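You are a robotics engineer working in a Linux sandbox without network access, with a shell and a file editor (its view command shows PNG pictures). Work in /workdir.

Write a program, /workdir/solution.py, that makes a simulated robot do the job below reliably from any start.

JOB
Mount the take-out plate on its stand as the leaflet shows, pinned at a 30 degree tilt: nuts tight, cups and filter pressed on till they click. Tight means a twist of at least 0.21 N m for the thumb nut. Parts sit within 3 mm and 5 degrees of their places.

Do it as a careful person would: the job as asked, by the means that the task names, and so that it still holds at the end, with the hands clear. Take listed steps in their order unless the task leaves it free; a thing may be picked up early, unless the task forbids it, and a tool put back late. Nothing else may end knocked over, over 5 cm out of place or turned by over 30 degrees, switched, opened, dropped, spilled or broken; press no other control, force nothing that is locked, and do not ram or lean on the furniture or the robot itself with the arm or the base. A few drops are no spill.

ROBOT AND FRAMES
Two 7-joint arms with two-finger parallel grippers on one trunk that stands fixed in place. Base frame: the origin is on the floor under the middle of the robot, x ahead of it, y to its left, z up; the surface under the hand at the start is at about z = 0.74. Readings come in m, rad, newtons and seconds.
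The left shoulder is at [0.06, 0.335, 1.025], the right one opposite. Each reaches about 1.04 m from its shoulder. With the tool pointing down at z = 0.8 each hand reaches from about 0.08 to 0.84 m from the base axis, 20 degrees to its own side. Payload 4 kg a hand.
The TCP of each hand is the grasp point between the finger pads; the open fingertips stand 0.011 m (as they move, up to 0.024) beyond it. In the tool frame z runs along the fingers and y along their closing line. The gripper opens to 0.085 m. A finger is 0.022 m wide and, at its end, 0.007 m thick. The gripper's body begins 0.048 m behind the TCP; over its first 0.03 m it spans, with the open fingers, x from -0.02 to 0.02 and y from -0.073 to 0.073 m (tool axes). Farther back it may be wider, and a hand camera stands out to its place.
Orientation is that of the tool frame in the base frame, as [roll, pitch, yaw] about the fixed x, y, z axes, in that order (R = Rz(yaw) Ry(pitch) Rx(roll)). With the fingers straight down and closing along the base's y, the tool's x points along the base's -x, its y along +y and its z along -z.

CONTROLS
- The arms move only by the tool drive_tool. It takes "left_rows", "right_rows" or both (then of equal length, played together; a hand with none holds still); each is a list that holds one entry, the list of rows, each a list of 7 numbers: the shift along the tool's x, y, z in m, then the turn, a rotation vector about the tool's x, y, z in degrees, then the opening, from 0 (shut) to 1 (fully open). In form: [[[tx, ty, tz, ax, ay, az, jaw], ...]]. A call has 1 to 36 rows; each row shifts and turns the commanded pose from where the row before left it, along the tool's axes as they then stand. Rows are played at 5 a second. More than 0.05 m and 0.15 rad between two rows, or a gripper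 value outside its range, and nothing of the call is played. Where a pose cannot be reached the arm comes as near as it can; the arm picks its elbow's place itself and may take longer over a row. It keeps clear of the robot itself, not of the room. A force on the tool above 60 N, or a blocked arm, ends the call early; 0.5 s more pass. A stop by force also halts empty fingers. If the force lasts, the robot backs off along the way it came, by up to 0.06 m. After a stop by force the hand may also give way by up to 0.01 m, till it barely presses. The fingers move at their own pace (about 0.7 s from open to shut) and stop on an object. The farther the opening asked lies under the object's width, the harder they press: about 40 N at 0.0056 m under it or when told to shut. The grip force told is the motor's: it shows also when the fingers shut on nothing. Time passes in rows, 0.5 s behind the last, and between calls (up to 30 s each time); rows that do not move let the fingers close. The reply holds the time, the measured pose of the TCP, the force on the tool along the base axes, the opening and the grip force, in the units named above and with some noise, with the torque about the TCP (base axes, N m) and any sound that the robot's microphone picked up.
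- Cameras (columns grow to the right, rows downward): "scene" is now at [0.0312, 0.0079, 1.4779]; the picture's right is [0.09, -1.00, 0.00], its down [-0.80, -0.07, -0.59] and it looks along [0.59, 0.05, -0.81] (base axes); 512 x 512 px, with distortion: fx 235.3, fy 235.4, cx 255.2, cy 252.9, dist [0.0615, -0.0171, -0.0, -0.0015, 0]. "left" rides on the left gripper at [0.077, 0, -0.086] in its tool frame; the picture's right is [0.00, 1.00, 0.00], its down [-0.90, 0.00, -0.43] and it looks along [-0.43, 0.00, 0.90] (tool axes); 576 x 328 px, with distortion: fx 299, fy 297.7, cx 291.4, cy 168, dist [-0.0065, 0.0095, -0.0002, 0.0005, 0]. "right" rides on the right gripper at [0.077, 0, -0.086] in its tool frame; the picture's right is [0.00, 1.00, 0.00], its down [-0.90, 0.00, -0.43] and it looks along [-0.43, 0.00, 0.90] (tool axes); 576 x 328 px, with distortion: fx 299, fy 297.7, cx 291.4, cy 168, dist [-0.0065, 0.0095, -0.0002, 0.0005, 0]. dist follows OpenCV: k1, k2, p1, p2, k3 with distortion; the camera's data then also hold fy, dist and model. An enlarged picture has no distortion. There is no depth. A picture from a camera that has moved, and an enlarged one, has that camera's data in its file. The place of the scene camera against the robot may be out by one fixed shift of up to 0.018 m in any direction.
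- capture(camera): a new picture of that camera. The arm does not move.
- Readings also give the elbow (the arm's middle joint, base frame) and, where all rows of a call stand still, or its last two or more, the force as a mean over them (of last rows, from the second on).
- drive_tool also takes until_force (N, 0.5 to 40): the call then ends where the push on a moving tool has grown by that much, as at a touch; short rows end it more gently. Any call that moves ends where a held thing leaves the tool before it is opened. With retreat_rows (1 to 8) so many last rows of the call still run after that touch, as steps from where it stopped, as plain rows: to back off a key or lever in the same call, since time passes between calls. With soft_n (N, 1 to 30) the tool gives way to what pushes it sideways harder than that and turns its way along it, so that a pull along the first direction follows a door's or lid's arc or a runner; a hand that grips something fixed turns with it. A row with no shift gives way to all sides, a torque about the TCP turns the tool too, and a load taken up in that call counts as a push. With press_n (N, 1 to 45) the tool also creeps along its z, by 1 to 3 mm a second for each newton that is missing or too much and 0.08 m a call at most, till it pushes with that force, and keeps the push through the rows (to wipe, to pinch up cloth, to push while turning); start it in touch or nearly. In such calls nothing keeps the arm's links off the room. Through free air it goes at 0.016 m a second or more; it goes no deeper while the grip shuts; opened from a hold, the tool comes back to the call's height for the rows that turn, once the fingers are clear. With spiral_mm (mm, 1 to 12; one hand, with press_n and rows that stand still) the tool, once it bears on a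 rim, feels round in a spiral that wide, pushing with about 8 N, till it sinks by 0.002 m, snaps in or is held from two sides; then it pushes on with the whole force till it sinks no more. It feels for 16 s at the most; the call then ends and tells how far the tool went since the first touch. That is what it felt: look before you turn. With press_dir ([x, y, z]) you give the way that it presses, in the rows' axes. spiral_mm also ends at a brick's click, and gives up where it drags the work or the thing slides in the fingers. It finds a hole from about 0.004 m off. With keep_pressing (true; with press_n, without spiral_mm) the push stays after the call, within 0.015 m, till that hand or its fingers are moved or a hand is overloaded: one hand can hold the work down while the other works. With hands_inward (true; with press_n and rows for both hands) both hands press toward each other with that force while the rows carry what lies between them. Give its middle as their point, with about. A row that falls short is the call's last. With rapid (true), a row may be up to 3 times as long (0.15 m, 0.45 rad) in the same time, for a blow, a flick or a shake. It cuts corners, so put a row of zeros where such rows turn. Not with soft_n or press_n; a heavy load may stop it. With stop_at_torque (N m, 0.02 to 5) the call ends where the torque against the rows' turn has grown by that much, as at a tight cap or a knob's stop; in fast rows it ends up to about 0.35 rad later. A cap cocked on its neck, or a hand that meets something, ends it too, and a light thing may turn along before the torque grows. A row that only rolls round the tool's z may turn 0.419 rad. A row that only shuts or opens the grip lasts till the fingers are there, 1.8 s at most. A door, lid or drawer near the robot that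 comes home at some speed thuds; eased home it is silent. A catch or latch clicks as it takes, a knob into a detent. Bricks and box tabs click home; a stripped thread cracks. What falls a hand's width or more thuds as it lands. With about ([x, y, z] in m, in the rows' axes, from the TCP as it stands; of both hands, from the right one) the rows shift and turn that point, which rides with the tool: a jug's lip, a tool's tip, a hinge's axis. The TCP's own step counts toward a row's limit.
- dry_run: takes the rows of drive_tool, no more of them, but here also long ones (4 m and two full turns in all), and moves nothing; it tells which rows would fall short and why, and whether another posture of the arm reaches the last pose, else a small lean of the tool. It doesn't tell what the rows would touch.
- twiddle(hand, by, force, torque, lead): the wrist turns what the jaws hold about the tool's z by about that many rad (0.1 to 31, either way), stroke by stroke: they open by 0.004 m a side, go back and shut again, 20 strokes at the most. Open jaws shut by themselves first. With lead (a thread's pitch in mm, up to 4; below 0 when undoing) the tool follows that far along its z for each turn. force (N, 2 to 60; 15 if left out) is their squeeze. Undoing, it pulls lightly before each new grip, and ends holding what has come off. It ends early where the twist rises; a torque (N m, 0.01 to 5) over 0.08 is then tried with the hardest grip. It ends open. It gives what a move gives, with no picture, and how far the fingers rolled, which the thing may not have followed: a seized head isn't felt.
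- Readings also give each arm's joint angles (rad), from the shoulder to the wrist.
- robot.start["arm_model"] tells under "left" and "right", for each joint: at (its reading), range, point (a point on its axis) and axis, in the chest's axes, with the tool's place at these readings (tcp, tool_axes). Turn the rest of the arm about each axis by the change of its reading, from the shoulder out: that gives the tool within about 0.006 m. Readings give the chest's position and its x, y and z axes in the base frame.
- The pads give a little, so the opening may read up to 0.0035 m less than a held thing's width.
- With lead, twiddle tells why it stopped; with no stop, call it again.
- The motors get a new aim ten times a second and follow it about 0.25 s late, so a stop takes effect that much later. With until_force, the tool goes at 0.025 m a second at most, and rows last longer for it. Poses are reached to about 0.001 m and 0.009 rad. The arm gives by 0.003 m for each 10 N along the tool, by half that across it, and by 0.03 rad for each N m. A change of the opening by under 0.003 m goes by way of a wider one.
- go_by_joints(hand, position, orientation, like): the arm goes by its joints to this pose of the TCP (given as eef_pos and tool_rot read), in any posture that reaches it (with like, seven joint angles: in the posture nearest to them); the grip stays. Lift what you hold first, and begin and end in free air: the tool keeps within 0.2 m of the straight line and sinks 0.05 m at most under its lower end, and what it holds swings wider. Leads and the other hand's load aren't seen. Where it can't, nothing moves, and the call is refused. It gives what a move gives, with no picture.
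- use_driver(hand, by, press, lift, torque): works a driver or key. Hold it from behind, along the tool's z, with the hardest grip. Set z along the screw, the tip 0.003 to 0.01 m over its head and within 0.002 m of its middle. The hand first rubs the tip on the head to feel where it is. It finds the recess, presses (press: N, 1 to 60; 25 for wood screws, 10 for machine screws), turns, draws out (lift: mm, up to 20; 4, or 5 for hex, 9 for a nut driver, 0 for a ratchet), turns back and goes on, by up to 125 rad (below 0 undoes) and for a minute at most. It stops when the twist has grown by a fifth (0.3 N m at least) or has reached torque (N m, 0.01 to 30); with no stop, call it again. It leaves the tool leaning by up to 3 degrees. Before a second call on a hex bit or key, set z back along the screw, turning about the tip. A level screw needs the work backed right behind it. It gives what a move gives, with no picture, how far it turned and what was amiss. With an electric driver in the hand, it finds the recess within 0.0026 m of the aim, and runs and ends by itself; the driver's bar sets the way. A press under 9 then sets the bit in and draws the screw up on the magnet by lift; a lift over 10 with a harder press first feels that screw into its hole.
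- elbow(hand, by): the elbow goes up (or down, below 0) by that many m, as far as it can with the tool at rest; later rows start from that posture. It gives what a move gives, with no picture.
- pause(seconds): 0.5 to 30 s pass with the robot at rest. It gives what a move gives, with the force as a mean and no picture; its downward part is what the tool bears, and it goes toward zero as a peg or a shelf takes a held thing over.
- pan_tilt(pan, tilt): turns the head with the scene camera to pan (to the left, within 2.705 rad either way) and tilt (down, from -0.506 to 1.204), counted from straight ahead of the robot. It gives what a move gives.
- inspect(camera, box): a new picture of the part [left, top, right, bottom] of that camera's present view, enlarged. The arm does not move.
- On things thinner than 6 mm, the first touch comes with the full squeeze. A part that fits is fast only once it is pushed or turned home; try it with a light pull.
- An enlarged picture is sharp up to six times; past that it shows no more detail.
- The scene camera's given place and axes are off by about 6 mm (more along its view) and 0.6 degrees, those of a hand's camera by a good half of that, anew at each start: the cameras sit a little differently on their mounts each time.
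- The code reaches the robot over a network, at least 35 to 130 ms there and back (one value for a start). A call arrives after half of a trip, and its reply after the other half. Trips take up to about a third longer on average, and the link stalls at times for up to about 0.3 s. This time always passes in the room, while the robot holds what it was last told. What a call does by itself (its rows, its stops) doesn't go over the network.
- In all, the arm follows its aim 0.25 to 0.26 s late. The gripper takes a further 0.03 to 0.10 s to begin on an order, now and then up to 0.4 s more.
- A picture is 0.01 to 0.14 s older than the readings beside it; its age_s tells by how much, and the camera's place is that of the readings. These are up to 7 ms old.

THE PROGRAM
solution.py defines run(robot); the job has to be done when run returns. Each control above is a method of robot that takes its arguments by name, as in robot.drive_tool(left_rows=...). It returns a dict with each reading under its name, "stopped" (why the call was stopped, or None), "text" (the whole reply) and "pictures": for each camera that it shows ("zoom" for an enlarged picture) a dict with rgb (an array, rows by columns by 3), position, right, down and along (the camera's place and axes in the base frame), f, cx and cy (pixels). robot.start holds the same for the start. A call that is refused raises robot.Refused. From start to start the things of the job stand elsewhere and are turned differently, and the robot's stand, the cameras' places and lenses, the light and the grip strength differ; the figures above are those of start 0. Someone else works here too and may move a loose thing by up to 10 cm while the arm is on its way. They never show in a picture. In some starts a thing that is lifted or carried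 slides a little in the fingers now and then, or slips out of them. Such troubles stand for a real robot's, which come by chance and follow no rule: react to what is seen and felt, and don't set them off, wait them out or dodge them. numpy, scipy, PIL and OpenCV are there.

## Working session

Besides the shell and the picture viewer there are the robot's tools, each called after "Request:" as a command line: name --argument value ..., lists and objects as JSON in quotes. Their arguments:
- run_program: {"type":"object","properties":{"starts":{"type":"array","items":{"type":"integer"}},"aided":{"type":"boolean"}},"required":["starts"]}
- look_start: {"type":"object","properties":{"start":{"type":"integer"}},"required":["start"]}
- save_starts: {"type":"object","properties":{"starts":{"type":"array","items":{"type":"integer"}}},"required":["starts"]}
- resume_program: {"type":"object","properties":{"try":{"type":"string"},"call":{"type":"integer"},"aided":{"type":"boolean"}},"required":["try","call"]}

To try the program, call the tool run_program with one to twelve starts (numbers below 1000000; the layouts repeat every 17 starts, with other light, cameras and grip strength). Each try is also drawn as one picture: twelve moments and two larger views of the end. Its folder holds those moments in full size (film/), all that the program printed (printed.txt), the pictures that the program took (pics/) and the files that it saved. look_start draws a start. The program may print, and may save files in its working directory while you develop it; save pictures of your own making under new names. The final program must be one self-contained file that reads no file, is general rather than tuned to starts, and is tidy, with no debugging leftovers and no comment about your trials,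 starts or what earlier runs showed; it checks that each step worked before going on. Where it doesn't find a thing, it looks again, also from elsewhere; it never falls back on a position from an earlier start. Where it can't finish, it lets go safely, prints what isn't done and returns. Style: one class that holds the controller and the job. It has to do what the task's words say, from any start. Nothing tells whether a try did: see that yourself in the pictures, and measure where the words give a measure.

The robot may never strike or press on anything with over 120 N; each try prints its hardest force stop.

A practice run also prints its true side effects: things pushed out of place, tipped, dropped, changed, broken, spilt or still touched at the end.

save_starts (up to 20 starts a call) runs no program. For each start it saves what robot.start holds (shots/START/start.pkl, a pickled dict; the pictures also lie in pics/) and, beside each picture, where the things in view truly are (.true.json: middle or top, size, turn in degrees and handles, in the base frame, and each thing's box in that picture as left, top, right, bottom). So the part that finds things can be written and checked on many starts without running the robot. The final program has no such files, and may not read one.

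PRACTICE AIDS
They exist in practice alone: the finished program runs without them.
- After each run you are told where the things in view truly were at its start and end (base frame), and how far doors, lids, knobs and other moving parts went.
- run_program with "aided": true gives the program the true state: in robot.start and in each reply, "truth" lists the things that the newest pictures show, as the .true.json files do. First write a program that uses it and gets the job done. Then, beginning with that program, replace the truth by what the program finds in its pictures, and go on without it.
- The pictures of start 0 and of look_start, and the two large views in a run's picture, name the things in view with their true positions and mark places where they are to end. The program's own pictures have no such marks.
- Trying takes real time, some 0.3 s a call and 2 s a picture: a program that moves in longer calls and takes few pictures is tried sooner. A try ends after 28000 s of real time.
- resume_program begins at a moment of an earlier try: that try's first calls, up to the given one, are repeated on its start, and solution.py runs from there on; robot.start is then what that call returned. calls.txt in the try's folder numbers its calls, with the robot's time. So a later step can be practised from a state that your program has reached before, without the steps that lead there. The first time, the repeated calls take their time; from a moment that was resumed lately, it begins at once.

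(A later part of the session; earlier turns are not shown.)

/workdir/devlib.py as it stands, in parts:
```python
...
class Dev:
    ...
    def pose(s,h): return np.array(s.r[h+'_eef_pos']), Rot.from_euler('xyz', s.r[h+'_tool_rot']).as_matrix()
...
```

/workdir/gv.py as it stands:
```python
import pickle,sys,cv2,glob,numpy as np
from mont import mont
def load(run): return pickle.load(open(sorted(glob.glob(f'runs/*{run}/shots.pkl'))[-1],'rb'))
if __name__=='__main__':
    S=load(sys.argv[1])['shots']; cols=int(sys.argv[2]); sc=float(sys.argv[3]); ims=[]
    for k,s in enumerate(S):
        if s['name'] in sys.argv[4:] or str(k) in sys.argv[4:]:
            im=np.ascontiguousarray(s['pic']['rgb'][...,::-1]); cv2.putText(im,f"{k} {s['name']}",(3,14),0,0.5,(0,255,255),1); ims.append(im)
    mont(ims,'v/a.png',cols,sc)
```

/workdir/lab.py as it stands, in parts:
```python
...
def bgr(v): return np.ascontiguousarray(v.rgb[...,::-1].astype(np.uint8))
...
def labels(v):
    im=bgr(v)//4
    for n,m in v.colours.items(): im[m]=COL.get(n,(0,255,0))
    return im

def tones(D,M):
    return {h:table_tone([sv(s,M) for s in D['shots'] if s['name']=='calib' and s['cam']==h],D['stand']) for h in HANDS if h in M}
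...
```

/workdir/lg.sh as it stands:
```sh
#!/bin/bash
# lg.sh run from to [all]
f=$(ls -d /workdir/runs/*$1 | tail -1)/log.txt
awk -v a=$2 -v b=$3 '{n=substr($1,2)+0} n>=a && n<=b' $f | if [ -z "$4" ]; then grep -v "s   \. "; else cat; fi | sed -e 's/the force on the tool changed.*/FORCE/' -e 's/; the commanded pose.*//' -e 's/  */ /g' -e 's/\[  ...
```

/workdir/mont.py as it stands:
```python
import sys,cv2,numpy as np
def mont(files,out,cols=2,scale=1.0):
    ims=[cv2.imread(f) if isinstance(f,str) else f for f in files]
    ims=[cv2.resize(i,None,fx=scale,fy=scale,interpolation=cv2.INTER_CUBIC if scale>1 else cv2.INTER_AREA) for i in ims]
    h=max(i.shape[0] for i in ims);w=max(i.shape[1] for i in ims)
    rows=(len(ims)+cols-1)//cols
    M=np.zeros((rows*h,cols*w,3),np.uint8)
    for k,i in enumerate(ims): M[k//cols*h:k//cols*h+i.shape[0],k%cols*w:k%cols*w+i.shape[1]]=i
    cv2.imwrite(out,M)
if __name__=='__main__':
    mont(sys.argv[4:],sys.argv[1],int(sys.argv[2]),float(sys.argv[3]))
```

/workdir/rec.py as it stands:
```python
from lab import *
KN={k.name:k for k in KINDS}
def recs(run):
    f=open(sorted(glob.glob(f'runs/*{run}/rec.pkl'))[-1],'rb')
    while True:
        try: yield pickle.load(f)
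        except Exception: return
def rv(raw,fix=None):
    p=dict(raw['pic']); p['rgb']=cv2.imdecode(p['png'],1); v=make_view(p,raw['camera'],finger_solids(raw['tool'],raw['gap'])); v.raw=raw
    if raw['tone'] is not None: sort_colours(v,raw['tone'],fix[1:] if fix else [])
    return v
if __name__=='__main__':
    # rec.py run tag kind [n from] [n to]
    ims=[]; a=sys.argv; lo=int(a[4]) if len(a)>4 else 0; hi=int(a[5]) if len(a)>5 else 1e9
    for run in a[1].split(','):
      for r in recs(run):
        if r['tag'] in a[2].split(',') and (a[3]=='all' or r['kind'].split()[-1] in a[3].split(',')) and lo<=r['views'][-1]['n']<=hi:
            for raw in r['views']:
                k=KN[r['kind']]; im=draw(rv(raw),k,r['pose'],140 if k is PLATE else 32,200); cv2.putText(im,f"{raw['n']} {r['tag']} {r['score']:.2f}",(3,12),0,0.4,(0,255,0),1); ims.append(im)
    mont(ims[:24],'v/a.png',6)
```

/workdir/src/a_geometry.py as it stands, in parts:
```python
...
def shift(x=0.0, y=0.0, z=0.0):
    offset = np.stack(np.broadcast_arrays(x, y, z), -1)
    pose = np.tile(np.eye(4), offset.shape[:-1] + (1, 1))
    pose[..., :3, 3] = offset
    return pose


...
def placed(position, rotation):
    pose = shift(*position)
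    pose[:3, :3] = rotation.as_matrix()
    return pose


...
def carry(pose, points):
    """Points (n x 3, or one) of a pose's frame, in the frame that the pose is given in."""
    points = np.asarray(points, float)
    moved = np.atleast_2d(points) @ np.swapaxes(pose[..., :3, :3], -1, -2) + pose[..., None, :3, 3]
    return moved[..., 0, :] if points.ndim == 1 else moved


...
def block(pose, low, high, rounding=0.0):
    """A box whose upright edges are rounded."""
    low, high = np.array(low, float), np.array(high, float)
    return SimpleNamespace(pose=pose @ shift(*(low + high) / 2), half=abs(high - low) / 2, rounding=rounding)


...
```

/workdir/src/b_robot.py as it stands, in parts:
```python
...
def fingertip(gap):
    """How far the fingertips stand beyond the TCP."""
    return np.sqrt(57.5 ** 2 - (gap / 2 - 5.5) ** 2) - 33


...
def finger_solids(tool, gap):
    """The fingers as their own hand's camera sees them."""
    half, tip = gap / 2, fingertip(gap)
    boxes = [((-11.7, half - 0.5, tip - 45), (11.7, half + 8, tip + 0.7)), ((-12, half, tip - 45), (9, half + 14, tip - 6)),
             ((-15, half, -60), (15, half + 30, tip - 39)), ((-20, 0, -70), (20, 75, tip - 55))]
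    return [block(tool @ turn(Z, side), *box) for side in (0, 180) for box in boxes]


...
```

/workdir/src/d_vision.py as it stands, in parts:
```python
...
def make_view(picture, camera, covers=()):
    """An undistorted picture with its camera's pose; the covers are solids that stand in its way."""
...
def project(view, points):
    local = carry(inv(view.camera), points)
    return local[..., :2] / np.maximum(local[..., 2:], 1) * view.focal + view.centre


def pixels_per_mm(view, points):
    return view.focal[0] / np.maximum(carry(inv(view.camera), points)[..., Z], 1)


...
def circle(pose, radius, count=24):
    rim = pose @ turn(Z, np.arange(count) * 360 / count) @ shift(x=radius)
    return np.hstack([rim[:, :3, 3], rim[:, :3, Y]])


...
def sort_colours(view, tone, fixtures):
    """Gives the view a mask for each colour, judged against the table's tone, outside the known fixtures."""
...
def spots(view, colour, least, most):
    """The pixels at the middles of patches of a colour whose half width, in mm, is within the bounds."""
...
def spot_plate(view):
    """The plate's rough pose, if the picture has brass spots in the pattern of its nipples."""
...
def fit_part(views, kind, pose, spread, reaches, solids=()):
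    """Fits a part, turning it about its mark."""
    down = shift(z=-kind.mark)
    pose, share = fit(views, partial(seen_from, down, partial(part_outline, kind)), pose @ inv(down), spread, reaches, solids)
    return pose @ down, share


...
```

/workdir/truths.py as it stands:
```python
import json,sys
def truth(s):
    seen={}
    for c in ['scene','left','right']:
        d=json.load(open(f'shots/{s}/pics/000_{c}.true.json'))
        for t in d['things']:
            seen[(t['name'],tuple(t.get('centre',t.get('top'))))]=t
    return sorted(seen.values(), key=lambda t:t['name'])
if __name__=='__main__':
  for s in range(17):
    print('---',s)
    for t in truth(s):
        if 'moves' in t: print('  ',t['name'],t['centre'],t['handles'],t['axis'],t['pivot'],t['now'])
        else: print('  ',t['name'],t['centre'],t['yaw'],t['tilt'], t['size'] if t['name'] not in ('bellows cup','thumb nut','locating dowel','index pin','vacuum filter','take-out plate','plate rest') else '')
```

Request:
resume_program --try "013_start11" --call 266 --aided false

```text
start 11: the program ran to its end; ended at 954 s after 4 calls; force stops 0; side effects: tp dowel0 is still touched; tp nut0 is still touched; picture: runs/015_start11/film.png
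truly, at the start (base frame, m): take-out plate middle [0.495, 0.302, 0.763], turned -83.0 degrees; locating dowel middle [0.458, -0.087, 0.757], turned 164.0 degrees; locating dowel middle [0.583, -0.413, 0.757], turned 42.0 degrees; index pin middle [0.457, -0.185, 0.75], turned 148.0 degrees; bellows cup middle [0.577, 0.491, 0.753], turned -74.0 degrees; bellows cup middle [0.639, 0.466, 0.753], turned -41.0 degrees; bellows cup middle [0.555, 0.329, 0.753], turned 19.0 degrees; bellows cup middle [0.78, 0.326, 0.75], turned 59.0 degrees; bellows cup middle [0.633, 0.27, 0.763], turned -139.0 degrees; bellows cup middle [0.727, 0.159, 0.753], turned -4.0 degrees; thumb nut middle [0.535, -0.284, 0.748], turned -52.0 degrees; thumb nut middle [0.756, -0.41, 0.748], turned 40.0 degrees; vacuum filter middle [0.438, -0.313, 0.754], turned 79.0 degrees; tilt cradle middle [0.6, 0.002, 0.833], turned to -0.0 degrees (shut 0.0, open 60.0); plate rest middle [0.484, 0.325, 0.746], turned -72.0 degrees; cup board middle [0.655, 0.32, 0.749], turned -90.0 degrees
truly, at the end (base frame, m): take-out plate middle [0.596, -0.001, 0.841], turned -90.0 degrees; locating dowel middle [0.595, 0.073, 0.84], turned 103.0 degrees; bellows cup middle [0.577, 0.491, 0.753], turned -74.0 degrees; bellows cup middle [0.639, 0.466, 0.753], turned -41.0 degrees; bellows cup middle [0.555, 0.329, 0.753], turned 19.0 degrees; bellows cup middle [0.78, 0.326, 0.75], turned 59.0 degrees; bellows cup middle [0.633, 0.27, 0.763], turned -139.0 degrees; bellows cup middle [0.727, 0.159, 0.753], turned -4.0 degrees; thumb nut middle [0.594, 0.042, 0.846], turned -157.0 degrees; thumb nut middle [0.594, -0.042, 0.846], turned -70.0 degrees; tilt cradle middle [0.601, 0.002, 0.833], turned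 to 29.8 degrees (shut 0.0, open 60.0); cup board middle [0.655, 0.32, 0.749], turned -90.0 degrees; plate rest middle [0.479, 0.324, 0.746], turned -71.0 degrees; leaflet middle [0.932, -0.031, 0.873], turned -97.0 degrees
truly, parts that move: tilt cradle turns from 0 (shut) to 60 (open) degrees: -0 at the start, -0 to 30.3 on the way, 29.8 at the end
twist 12 0.2 [-8.2, -2.7, 9.2] 
twist 20 0.2 [-12.5, -4.8, 15.4] 
twist 30 1.7 [-19.4, -5.0, 22.6] 
twist 40 3.5 [-24.6, -5.9, 30.3]
```

```bash
cd /workdir && cat > t_x.py <<'E'
from rec import *
for run,cases in {'012_start0':{185:0,252:11.6,301:7.3,328:6.2},'013_start0':{249:7.7,348:0},'013_start11':{268:8.2,326:7.4},'012_start1':{325:0}}.items():
    for r in recs(run):
        n=r['views'][-1]['n']
        if r['tag']=='hold' and n in cases:
            C=cradle_on(r['stand'],30); T=inv(C)@r['views'][-1]['tool']; T=shift(z=-63+cases[n])@T
            print(run,n,cases[n],'nut top centre in tool',carry(inv(T),(0,42*np.sign(T[1,3]),24.4)),'tip',round(fingertip(14),1))
E
python t_x.py; ls runs/015_start11/film
```

```text
012_start0 185 0 nut top centre in tool [25.78 15.63 12.71] tip 24.5
012_start0 252 11.6 nut top centre in tool [ 22.1  -21.96  23.92] tip 24.5
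012_start0 301 7.3 nut top centre in tool [-14.6  -27.36  19.07] tip 24.5
012_start0 328 6.2 nut top centre in tool [ 17.1  -26.92  19.03] tip 24.5
013_start0 249 7.7 nut top centre in tool [15.65 26.59 19.72] tip 24.5
013_start0 348 0 nut top centre in tool [-25.17 -15.61  12.46] tip 24.5
013_start11 268 8.2 nut top centre in tool [-7.95 30.33 19.68] tip 24.5
013_start11 326 7.4 nut top centre in tool [-0.07 31.42 19.52] tip 24.5
012_start1 325 0 nut top centre in tool [ 27.14 -15.29  11.82] tip 24.5
00_0s.png
01_27s.png
02_59s.png
03_100s.png
04_138s.png
05_179s.png
06_230s.png
07_293s.png
08_371s.png
09_503s.png
10_751s.png
11_954s.png
```

```bash
cd /workdir && ./lg.sh 013_start0 170 205 all | sed -e 's/"right joints allow.*\]"//' | awk '/ hold /{q=1} /seated|SETBACK/{if(q)print; q=0} q'; grep -h twidd runs/013_start11/log.txt | sed -e 's/  */ /g' | cut -c1-330; python truths.py | grep -E "dowel \[|nut|pin|filter" | awk '{print $1,$2,$5,$7}' | sort | uniq -c;  python truths.py | grep -E "bellows" | awk '{print $1,$2,$5,$7}' | sort | uniq -c
```

```text
#175 363s hold thumb nut S [-35.3 41.9 155.9] tilt 28.6 score 0.53 moved [-0.3 0. 0.2 1.1 1.1 0.] err [0.3 -0. -0.1] truetilt 30 priorerr [0.3 0.1 0.1] 
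#176 364s . drive r [574.5 42.7 880.1] F [-0.9 -1.2 -0.7] gap 27.9 
#177 367s . drive r [578.3 42.3 871.8] F [-0.8 0.1 0.] gap 27.9 {'until_force': 5} ['stopped in row 8: FORCE
#177 367s in [0.3 0.1 -8.8 -0. -0.1 -0.] 
#178 390s . twidd r [579.3 42. 870.3] F [-0.2 0.7 0.3] gap 41.7 ['fingers rolled: 6.999', 'strokes: 3']
#178 390s in [0. -0.2 37.8 -131.7 122.4 0.1] 
#179 391s . go_by r [579.3 42. 870.3] F [1.1 1.1 -0.2] gap 41.7 
#180 452s . twidd r [580.3 41.7 868.7] F [-0.2 -0.2 0.5] gap 41.2 ['fingers rolled: 14.312', 'strokes: 6']
#180 452s in [-0.1 -0.5 35.9 -9.5 -179.7 0.1] 
#181 452s . go_by r [580.4 41.7 868.7] F [-0.6 0. -0.3] gap 41.2 
#182 524s . twidd r [582. 41.8 866.2] F [0.3 -1.2 -0.1] gap 41.2 ['fingers rolled: 15.708', 'strokes: 6']
#182 524s in [0.2 -0.6 32.9 9.9 179.7 -0.2] 
#183 525s . go_by r [582. 41.8 866.2] F [-0.4 -0.3 -0.4] gap 41.2 
#184 549s . twidd r [582.2 41.8 866.2] F [-0.1 0.7 -0.1] gap 41.2 ['fingers rolled: 0.716', 'strokes: 2', 'stopped: the twist at the wrist rose to the torque asked for']
#184 549s in [0.3 -0.6 32.8 -179.3 13. 0.2] 
#185 550s . go_by r [553.6 41.6 917.1] F [0.4 -0.4 -0.2] gap 41.2 
#186 550s seated thumb nut S [-5.9 42.1 106.5] tilt 30.1 score 0.60 moved [0.6 0. 0.8 -0.3 -0.1 0.] err [0.1 0.3 -0.5] truetilt 30 priorerr [-0. 0.2 -1.4] 
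#203 580s hold thumb nut S [-35.6 -42. 155.2] tilt 29.8 score 0.46 moved [-0.1 0.3 -0. 1.9 -0. -0.] err [0.2 0.1 0.9] truetilt 30 priorerr [0.1 0.2 0.9] 
#204 582s . drive r [573.7 -42.1 880.7] F [0.2 -1.1 -0.5] gap 27.3 
#205 584s . drive r [578.5 -41.6 872.] F [-1.2 -0.5 0.] gap 27.3 {'until_force': 5} ['stopped in row 8: FORCE
#205 584s in [0.1 0.3 -8.6 0.2 0.1 0.] 
#216 508s . twidd r [579.9 41. 869.5] F [ 0.3 0.1 -0.5] gap 41.5 ['fingers rolled: 6.999', 'strokes: 3']
#218 568s . twidd r [581.8 42.3 867.6] F [ 0. -0.6 -1.3] gap 41.5 ['fingers rolled: 13.265', 'strokes: 5']
#220 641s . twidd r [582.1 42.1 865.2] F [-0.1 -0.3 -0.3] gap 41.5 ['fingers rolled: 15.708', 'strokes: 6']
#222 667s . twidd r [582.1 42.1 865.4] F [-0.4 -0.3 -0.2] gap 41.5 ['fingers rolled: 1.658', 'strokes: 3', 'stopped: the twist at the wrist rose to the torque asked for']
#245 735s . twidd r [579.2 -42.1 870.9] F [0.2 0.3 0. ] gap 41.5 ['fingers rolled: 6.999', 'strokes: 3']
#247 808s . twidd r [580.7 -42. 868.7] F [ 0.2 -0.1 -0.7] gap 41.5 ['fingers rolled: 16.406', 'strokes: 6']
#249 888s . twidd r [581.9 -41.9 866.4] F [0.1 0.3 1.2] gap 41.5 ['fingers rolled: 14.573', 'strokes: 7', 'stopped: the twist at the wrist rose to the torque asked for']
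     16 index pin 0.75] 90
     30 locating dowel 0.757] 0
     32 thumb nut 0.748] 0
     17 vacuum filter 0.754] 0
     59 bellows cup 0.753] 0
      1 bellows cup 0.753] 180
      9 bellows cup 0.75] 90
     31 bellows cup 0.763] 0
```

```bash
cd /workdir && ./lg.sh 013_start0 25 146 | cut -c1-150; ls runs/013_start0/pics | head -120 | grep png | tr '\n' ' '; cat runs/013_start0/pics/$(ls runs/013_start0/pics | grep json | sed -n 20p)
```

```text
#25 72s stand [600.1 0.2 739. -0. 0. 0.] [array([600., 0., 835.])] 24
#25 72s STEP 4 tilt_cradle [] real 69 cpu 5
#38 104s tilt {'tilt': (32.11), 'share': (0.53)} [29.9]
#38 104s SETBACK the cradle stands at 32 degrees
#42 113s tilt {'tilt': (30.25), 'share': (0.71)} [29.9]
#55 144s tilt {'tilt': (29.47), 'share': (0.72)} [29.9]
#55 144s STEP 5 mount ['index pin'] real 125 cpu 8
#61 152s examine index pin S [-93.5 -298.3 11.] tilt 90.0 score 0.93 err [-0.1 -1.2 0.] truetilt 90 
#61 152s plan right final [4.7 inf] lean 90 part in tool [43. -0. 20.3]
#66 167s again index pin S [-93.6 -297.5 11.] tilt 90.0 score 0.75 moved [0. -0.6 -0.6 -0. 0. 0.] err [-0.3 -0.4 0.] truetilt 90 priorerr [-0.1 -1.2 0
#73 176s hold index pin S [-47.8 -239.1 68.2] tilt 89.4 score 0.32 moved [-0.4 -0.2 -0.7 -0.1 -0.6 0.] err [0.1 -0.2 -1.3] truetilt 90 priorerr [-0.7 
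#75 182s in [0.2 0.4 -0.7 -0.2 -0. 0.1] 
#78 184s seated index pin S [-48.6 -169.7 66.2] tilt 91.2 score 0.64 moved [-1.3 -0.2 0.2 1.1 -0.5 0.] err [-0.4 -0.6 -1.8] truetilt 93 priorerr [0.6 
#78 184s STEP 6 mount ['plate'] real 160 cpu 11
#106 228s SETBACK no loose plate is to be seen
#131 274s SETBACK no loose plate is to be seen
#138 285s examine plate S [-109.2 374.1 23.1] tilt 0.4 score 1.19 err [-0.4 -0.8 -0.9] truetilt 0 
#138 285s plan left final [inf 2.6] lean 0 part in tool [0. -0. 21.3]
#141 297s again plate S [-108.7 375.1 23.1] tilt 0.4 score 1.51 moved [-0.7 -0.9 -0. -0.1 0. 0.1] err [0.1 0.2 -0.9] truetilt 0 priorerr [-0.4 -0.8 -0
000_left.png 000_right.png 000_scene.png 005_scene.png 009_right.png 012_right.png 015_right.png 017_right.png 025_left.png 028_left.png 031_left.png 034_left.png 048_left.png 051_left.png 053_left.png 056_left.png 070_left.png 073_left.png 075_left.png 076_zoom.png 078_left.png 080_zoom.png 086_zoom.png 094_zoom.png 100_zoom.png 105_right.png 106_right.png 108_right.png 110_right.png 113_right.png 115_right.png 117_right.png 119_right.png 122_right.png 124_right.png 126_right.png 129_left.png 132_left.png 134_left.png 135_left.png 137_left.png 139_left.png 142_left.png 144_left.png 146_left.png 148_left.png 150_left.png 153_left.png 155_left.png 157_left.png 160_left.png 163_left.png 164_left.png 166_left.png 167_left.png 171_left.png 178_left.png 184_left.png 188_left.png 189_zoom.png {"position": [0.5943, -0.2321, 0.9776], "right": [-0.4292, -0.8266, 0.364], "down": [-0.8268, 0.5218, 0.2102], "along": [-0.3637, -0.2107, -0.9074], "f": 729.7, "cx": 226.8, "cy": 201.2, "age_s": 0.103}
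```

```bash
cd /workdir && cat >> lab.py <<'E'
import json
def st(run,n):
    d=pickle.load(open(sorted(glob.glob(f'runs/*{run}/state{n}.pkl'))[-1],'rb')); return SimpleNamespace(**d)
def pv(run,name,S=None,fix=()):
    f=sorted(glob.glob(f'runs/*{run}/pics/{name}*.png'))[-1]; p=json.load(open(f[:-4]+'.json')); p['rgb']=cv2.imread(f)[...,::-1]
    C=placed(1000*np.array(p['position']),Rotation.from_matrix(np.column_stack([p['right'],p['down'],p['along']]))); h=f[:-4].split('_')[-1]
    v=make_view(p,C,finger_solids(C@inv(CAMERA_MOUNT),85))
    if S: sort_colours(v,S.tones[h],list(fix) or stand_solids(S.stand,S.tilt)[1:]+[block(S.leaflet@LEAFLET_LEAN,(-20,-220,-10),(12,220,310))])
    return v
E
cat > t_x.py <<'E'
from lab import *
S=st('013_start0',6); ims=[]
for n in ('105','106','108','110','164','166'):
    v=pv('013_start0',n,S); im=bgr(v); l=labels(v)
    for p in spots(v,'brass',4,11): cv2.circle(l,tuple(np.int32(p)),3,(0,255,0),-1)
    print(n,spot_plate(v) is not None); ims+=[im,l]
mont(ims,'v/a.png',4,0.62)
E
python t_x.py
```

```text
105 True
106 True
108 False
110 True
164 True
166 True
```

View /workdir/v/a.png

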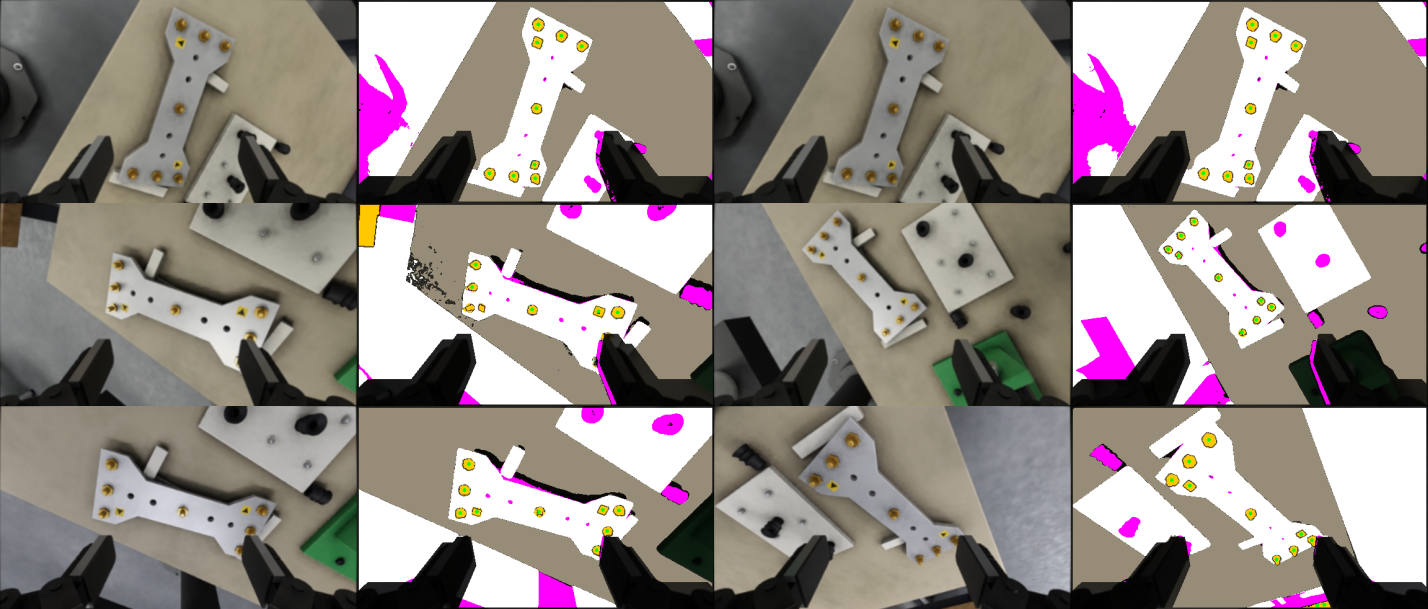

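```bash
cd /workdir && cat > t_x.py <<'E'
from rec import *
def zones(view,kind,pose):
    shape = np.zeros(view.clear.shape, np.uint8)
    rims = [project(view, carry(pose, RIM[:, :3] * r + z * UP)) for z, r in kind.profile]
    for pair in zip(rims, rims[1:]):
        cv2.fillConvexPoly(shape, cv2.convexHull(np.int32(16 * np.vstack(pair))), 1, shift=4)
    d=(cv2.distanceTransform(1-shape,cv2.DIST_L2,3)-cv2.distanceTransform(shape,cv2.DIST_L2,3))/pixels_per_mm(view,pose[:3,3])
    return [np.sum(view.colours[c]&z)/(np.sum(view.free&z)+5) for c,z in ((kind.colour,d<-0.5),('table',d<-0.5),(kind.colour,(d>1)&(d<4)),(kind.colour,(d>4)&(d<12)))]
rows=[]
for run in ('013_start11','013_start0','012_start1'):
    for r in recs(run):
        if r['tag'] in('examine','again') and r['kind']=='dowel':
            V=[rv(x,r['fixtures']) for x in r['views']]; c=carry(r['pose'],(0,0,17)); ok='true' in r and norm(c-np.array(r['true']['centre'])*1e3)<5
            sh=fit_part(V,DOWEL,r['pose'],(.1,)*6,(1,),r['fixtures'])[1]
            rows.append((ok,r['tag'],round(r['pose'][2,2],1),round(r['score'],2),round(sh,2),str(np.mean([zones(v,DOWEL,r['pose']) for v in V],0)),round(c[2]-740)))
rows.sort()
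for k,r in enumerate(rows):
    if not r[0] and k%2==0 or r[0] and (r[2]<0.5 or k%3==0): print(*r)
E
python t_x.py
```

```text
False again -0.0 0.29 0.22 [0.66 0.3  0.33 0.24] 7
False examine -0.0 0.3 0.14 [0.83 0.17 0.38 0.23] 43
False examine -0.0 0.35 0.07 [1.   0.   0.64 0.14] 7
False examine -0.0 0.4 0.13 [0.99 0.01 0.44 0.19] 7
False examine -0.0 0.41 0.12 [1.   0.   0.49 0.26] 7
False examine -0.0 0.43 0.11 [0.99 0.01 0.46 0.23] 7
False examine -0.0 0.43 0.14 [0.99 0.01 0.4  0.17] 7
False examine 0.0 0.44 0.34 [0.7  0.29 0.27 0.13] 3
False examine -0.0 0.45 0.12 [1.   0.   0.43 0.26] 7
False examine -0.0 0.46 0.12 [0.99 0.   0.38 0.22] 7
False examine -0.0 0.48 0.13 [0.99 0.   0.38 0.25] 7
False examine -0.0 0.48 0.15 [1.   0.   0.37 0.18] 7
False examine -0.0 0.49 0.12 [1.   0.   0.45 0.18] 7
False examine -0.0 0.5 0.12 [1.   0.   0.39 0.19] 7
False examine -0.0 0.51 0.14 [1.   0.   0.37 0.19] 7
False examine -0.0 0.52 0.16 [0.99 0.   0.41 0.2 ] 7
False examine -0.0 0.53 0.12 [0.99 0.01 0.38 0.18] 7
False examine -0.0 0.54 0.11 [0.99 0.   0.42 0.26] 7
False examine -0.0 0.55 0.19 [0.99 0.01 0.32 0.16] 11
False examine 0.0 0.59 0.16 [0.99 0.   0.38 0.18] 11
False examine -0.0 0.78 0.2 [1.   0.   0.5  0.19] 7
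False examine 1.0 0.07 0.08 [0.61 0.31 0.45 0.33] 17
False examine 1.0 0.13 0.12 [0.41 0.58 0.54 0.56] 17
False examine 1.0 0.21 0.12 [0.86 0.13 0.48 0.32] 1
False examine 1.0 0.27 0.11 [0.67 0.22 0.41 0.39] 27
False examine 1.0 0.27 0.17 [0.59 0.33 0.36 0.32] 23
False examine 1.0 0.32 0.17 [0.64 0.33 0.29 0.17] 49
False examine 1.0 0.35 0.12 [0.98 0.02 0.56 0.29] -3
False examine 1.0 0.45 0.22 [0.89 0.04 0.4  0.18] -6
False examine 1.0 0.64 0.3 [0.96 0.03 0.32 0.19] -4
True again 0.0 0.45 0.57 [0.39 0.35 0.   0.  ] 7
True again 0.0 0.46 0.55 [0.4  0.36 0.   0.  ] 7
True again 0.0 0.46 0.56 [0.41 0.35 0.   0.  ] 7
True again 0.0 0.46 0.56 [0.41 0.36 0.   0.  ] 7
True again 0.0 0.51 0.6 [0.39 0.36 0.   0.  ] 7
True again 1.0 0.87 0.48 [0.63 0.37 0.   0.  ] 17
True again 1.0 0.96 0.51 [0.63 0.29 0.   0.  ] 17
True again 1.0 1.01 0.58 [0.63 0.31 0.   0.  ] 17
True examine 0.0 0.61 0.39 [0.75 0.2  0.   0.  ] 7
True examine 0.0 0.66 0.4 [0.79 0.16 0.   0.  ] 7
True examine 0.0 0.68 0.44 [0.78 0.16 0.   0.  ] 7
True examine -0.0 0.69 0.36 [0.79 0.15 0.   0.  ] 7
True examine 0.0 0.73 0.29 [0.8  0.15 0.   0.  ] 7
True examine -0.0 0.73 0.37 [0.82 0.12 0.   0.  ] 7
True examine 0.0 0.74 0.25 [0.81 0.14 0.   0.  ] 7
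True examine 0.0 0.76 0.28 [0.8  0.16 0.   0.  ] 7
True examine 0.0 0.81 0.34 [0.83 0.13 0.   0.  ] 7
True examine 0.0 0.87 0.36 [0.81 0.13 0.   0.  ] 7
True examine 1.0 0.73 0.29 [0.59 0.36 0.   0.  ] 17
True examine 1.0 0.82 0.35 [0.55 0.42 0.   0.  ] 17
True examine 1.0 0.92 0.51 [0.64 0.34 0.   0.  ] 17
True examine 1.0 0.96 0.55 [0.62 0.37 0.   0.  ] 17
```

```bash
cd /workdir && sed -i 's|sed -e .s/the force|sed -e "s/.\\(left\\\|right\\) joints allow[^]]*].//" -e "s/.stops so far: [0-9]*.//" -e '"'"'s/the force|' lg.sh && ./lg.sh 013_start0 354 440 all | awk '/ hold /{q=1} /seated|SETBACK/{if(q)print; q=0} q' | cut -c1-170;  ./lg.sh 013_start0 148 153 all | cut -c1-150; grep -h "spiral" runs/01[23]*/log.txt | grep -o "stopped.*" | cut -c1-120 | sort | uniq -c
```

```text
#371 1082s hold filter S [-38.5 0.1 161.] tilt 29.9 score 0.54 moved [-0.4 -0.1 -0.7 -0.1 0.1 0.] err [-0.1 -0.3 1.2] truetilt 30 priorerr [0.3 -0.2 0.5] 
#372 1084s . drive r [573.8 0.5 880.] F [0.1 -0.1 0.7] gap 21.6 
#373 1087s . drive r [580.6 0.5 867.6] F [0.7 1. -0.2] gap 21.6 {'until_force': 5} ['heard: snap', 'stopped in row 9: FORCE
#373 1087s in [-0.1 -0.2 -0.9 -0.1 -0. -0.1] clicked
#374 1088s . drive r [580.5 0. 868.1] F [1. -0.4 0.7] gap 27.2 
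#375 1089s . go_by r [552.5 0.2 916.6] F [-0.7 0.1 -0.2] gap 27.2 
#376 1089s seated filter S [-11.2 1.1 114.1] tilt 29.8 score 0.80 moved [-0.2 1.1 0.2 -0.1 0.2 -0.] err [0.9 0.3 -0.9] truetilt 30 priorerr [1.1 -0.8 -0.9] 
#397 1133s hold cup S [-37.8 102.4 161.9] tilt 30.2 score 0.67 moved [-0.1 -0.1 -0.4 0. 0.1 -0.] err [0.6 -0. 0.2] truetilt 30 priorerr [0.7 -0.1 -0.2] 
#398 1134s . drive l [569.4 102.3 884.1] F [-0.2 0.3 0.3] gap 19.8 
#399 1136s . drive l [575.1 103.1 876.3] F [-0.2 1.9 -0.7] gap 19.8 {'until_force': 5} ['stopped in row 7: FORCE
#399 1136s in [0.4 -0.4 -6.1 -0. 0.2 0.1] 
#400 1141s . drive l [577.6 103.5 872.] F [-0.7 1.3 -1.3] gap 19.8 {'press_n': 12, 'spiral_mm': 4} ['the left tool went since the first touch: [0.0022, 0.0003, -0.0039]',
#400 1141s in [0.8 -0.5 -1.1 -0.2 -0.2 0.3] clicked
#401 1142s . drive l [577.6 103.4 872.] F [-1. 0. 0.3] gap 26.1 
#402 1144s . go_by l [549.8 103.3 920.] F [0.5 -0.3 0.3] gap 26.1 
#403 1144s seated cup S [-11.2 103.9 114.1] tilt 30.0 score 0.65 moved [-0.2 0.9 0.7 0.1 0. 0.] err [-0.2 0. 0.1] truetilt 30 priorerr [0.3 -0.8 -0.4] 
#421 1181s hold cup S [-7.7 102.1 178.9] tilt 30.4 score 0.55 moved [-0.6 -0.1 -0.3 -0. 0.3 -0.] err [-0. 0.4 0.2] truetilt 30 priorerr [0.4 0.3 -0.2] 
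#422 1183s . drive l [596.5 100.1 904.5] F [-2.9 -6.5 8.8] gap 21.5 
#423 1184s . drive l [596.9 100.1 903.6] F [-0.2 -1.6 0.9] gap 21.5 {'until_force': 5} ['stopped in row 3: FORCE
#423 1184s in [-8.6 -4.1 -17.6 -0.9 -0. 0.9] 
#424 1193s . drive l [603.7 92.5 886.9] F [0.7 1. 0.5] gap 21.5 {'press_n': 12, 'spiral_mm': 4} ['the left tool went since the first touch: [0.0035, -0.0055, -0.0125]', '
#424 1193s in [-5.6 -12. 0.1 -1.1 1.1 3.9] 
#425 1195s . drive l [604.4 91.8 887.] F [-13.2 3.5 15.3] gap 21.5 {'press_n': 20} 
#425 1195s in [-6.4 -12.2 0.6 -1.5 0.8 4.] 
#425 1195s SETBACK the rear left cup did not go home
#429 1203s hold cup S [23.9 386.2 94.3] tilt 0.1 score 0.75 moved [-0.6 -0.1 -0.4 -0. 0.1 -0.] err [-0.1 0.6 0.8] truetilt 0 priorerr [0.3 0.5 0.2] 
#430 1206s . drive l [627.5 386.5 790.3] F [0. 0.1 0.2] gap 21.5 {'until_force': 4} 
#431 1209s . drive l [627.7 386.3 784.5] F [-0.6 0. 0.1] gap 21.5 {'until_force': 4} ['stopped in row 10: FORCE
#432 1210s . drive l [628.1 386.2 784.4] F [-0.3 0.2 -0.2] gap 27.1 
#433 1212s . go_by l [628.1 386.3 853.8] F [-0.5 -0.2 -0.6] gap 27.1 
#434 1215s . go_by l [636.1 393.8 871.6] F [0.3 0.6 0.2] gap 27.1 
#435 1216s . drive l [636.2 393.8 871.7] F [0.3 -0.6 -0.8] gap 85.3 
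#438 1226s . go_by l [606.3 376.5 864.8] F [0.5 0.1 0.2] gap 85.3 
#440 1226s examine cup S [22.5 386.3 24.5] tilt 0.0 score 1.35 err [0.3 0.5 0.5] truetilt 0 
#440 1226s plan left final [inf 4.4] lean 15 part in tool [4.8 0. 36.2]
#148 312s hold plate S [-36.6 0.1 157.4] tilt 29.9 score 0.51 moved [-0. 0.5 -0.1 0.4 -0. 0.1] err [-0.3 -0.2 0.8] truetilt 30 priorerr [0.1 -0.2 0.7]
#149 313s . drive l [578.7 -1. 871.4] F [-0.2 -0.4 -4.4] gap 53.8 
#150 317s . drive l [591.3 -0.4 849.4] F [-0.7 1.3 -2.8] gap 53.8 {'until_force': 5} ['stopped in row 15: FORCE
#150 317s in [0. -0.1 -0.1 -0.3 -0.2 0.] 
#151 318s . drive l [591.4 -0.5 849.7] F [-0.8 0.2 0.4] gap 59.4 
#152 319s . go_by l [558.4 0. 906.9] F [0.2 0.9 1.1] gap 59.4 
#153 319s seated plate S [-3. 0.8 99.2] tilt 30.1 score 0.66 moved [-0.5 1. -1.9 1.1 -0.1 0.1] err [1.1 -0. -2.8] truetilt 30 priorerr [0.6 -0.8 -0.9]
#153 319s STEP 7 mount ['left thumb nut'] real 277 cpu 18
      3 stopped in row 6 (left hand): it sank and bears again, or is held from two sides; the commanded pose is now th']
      2 stopped in row 6 (right hand): it sank and bears again, or is held from two sides; the commanded pose is now t']
```

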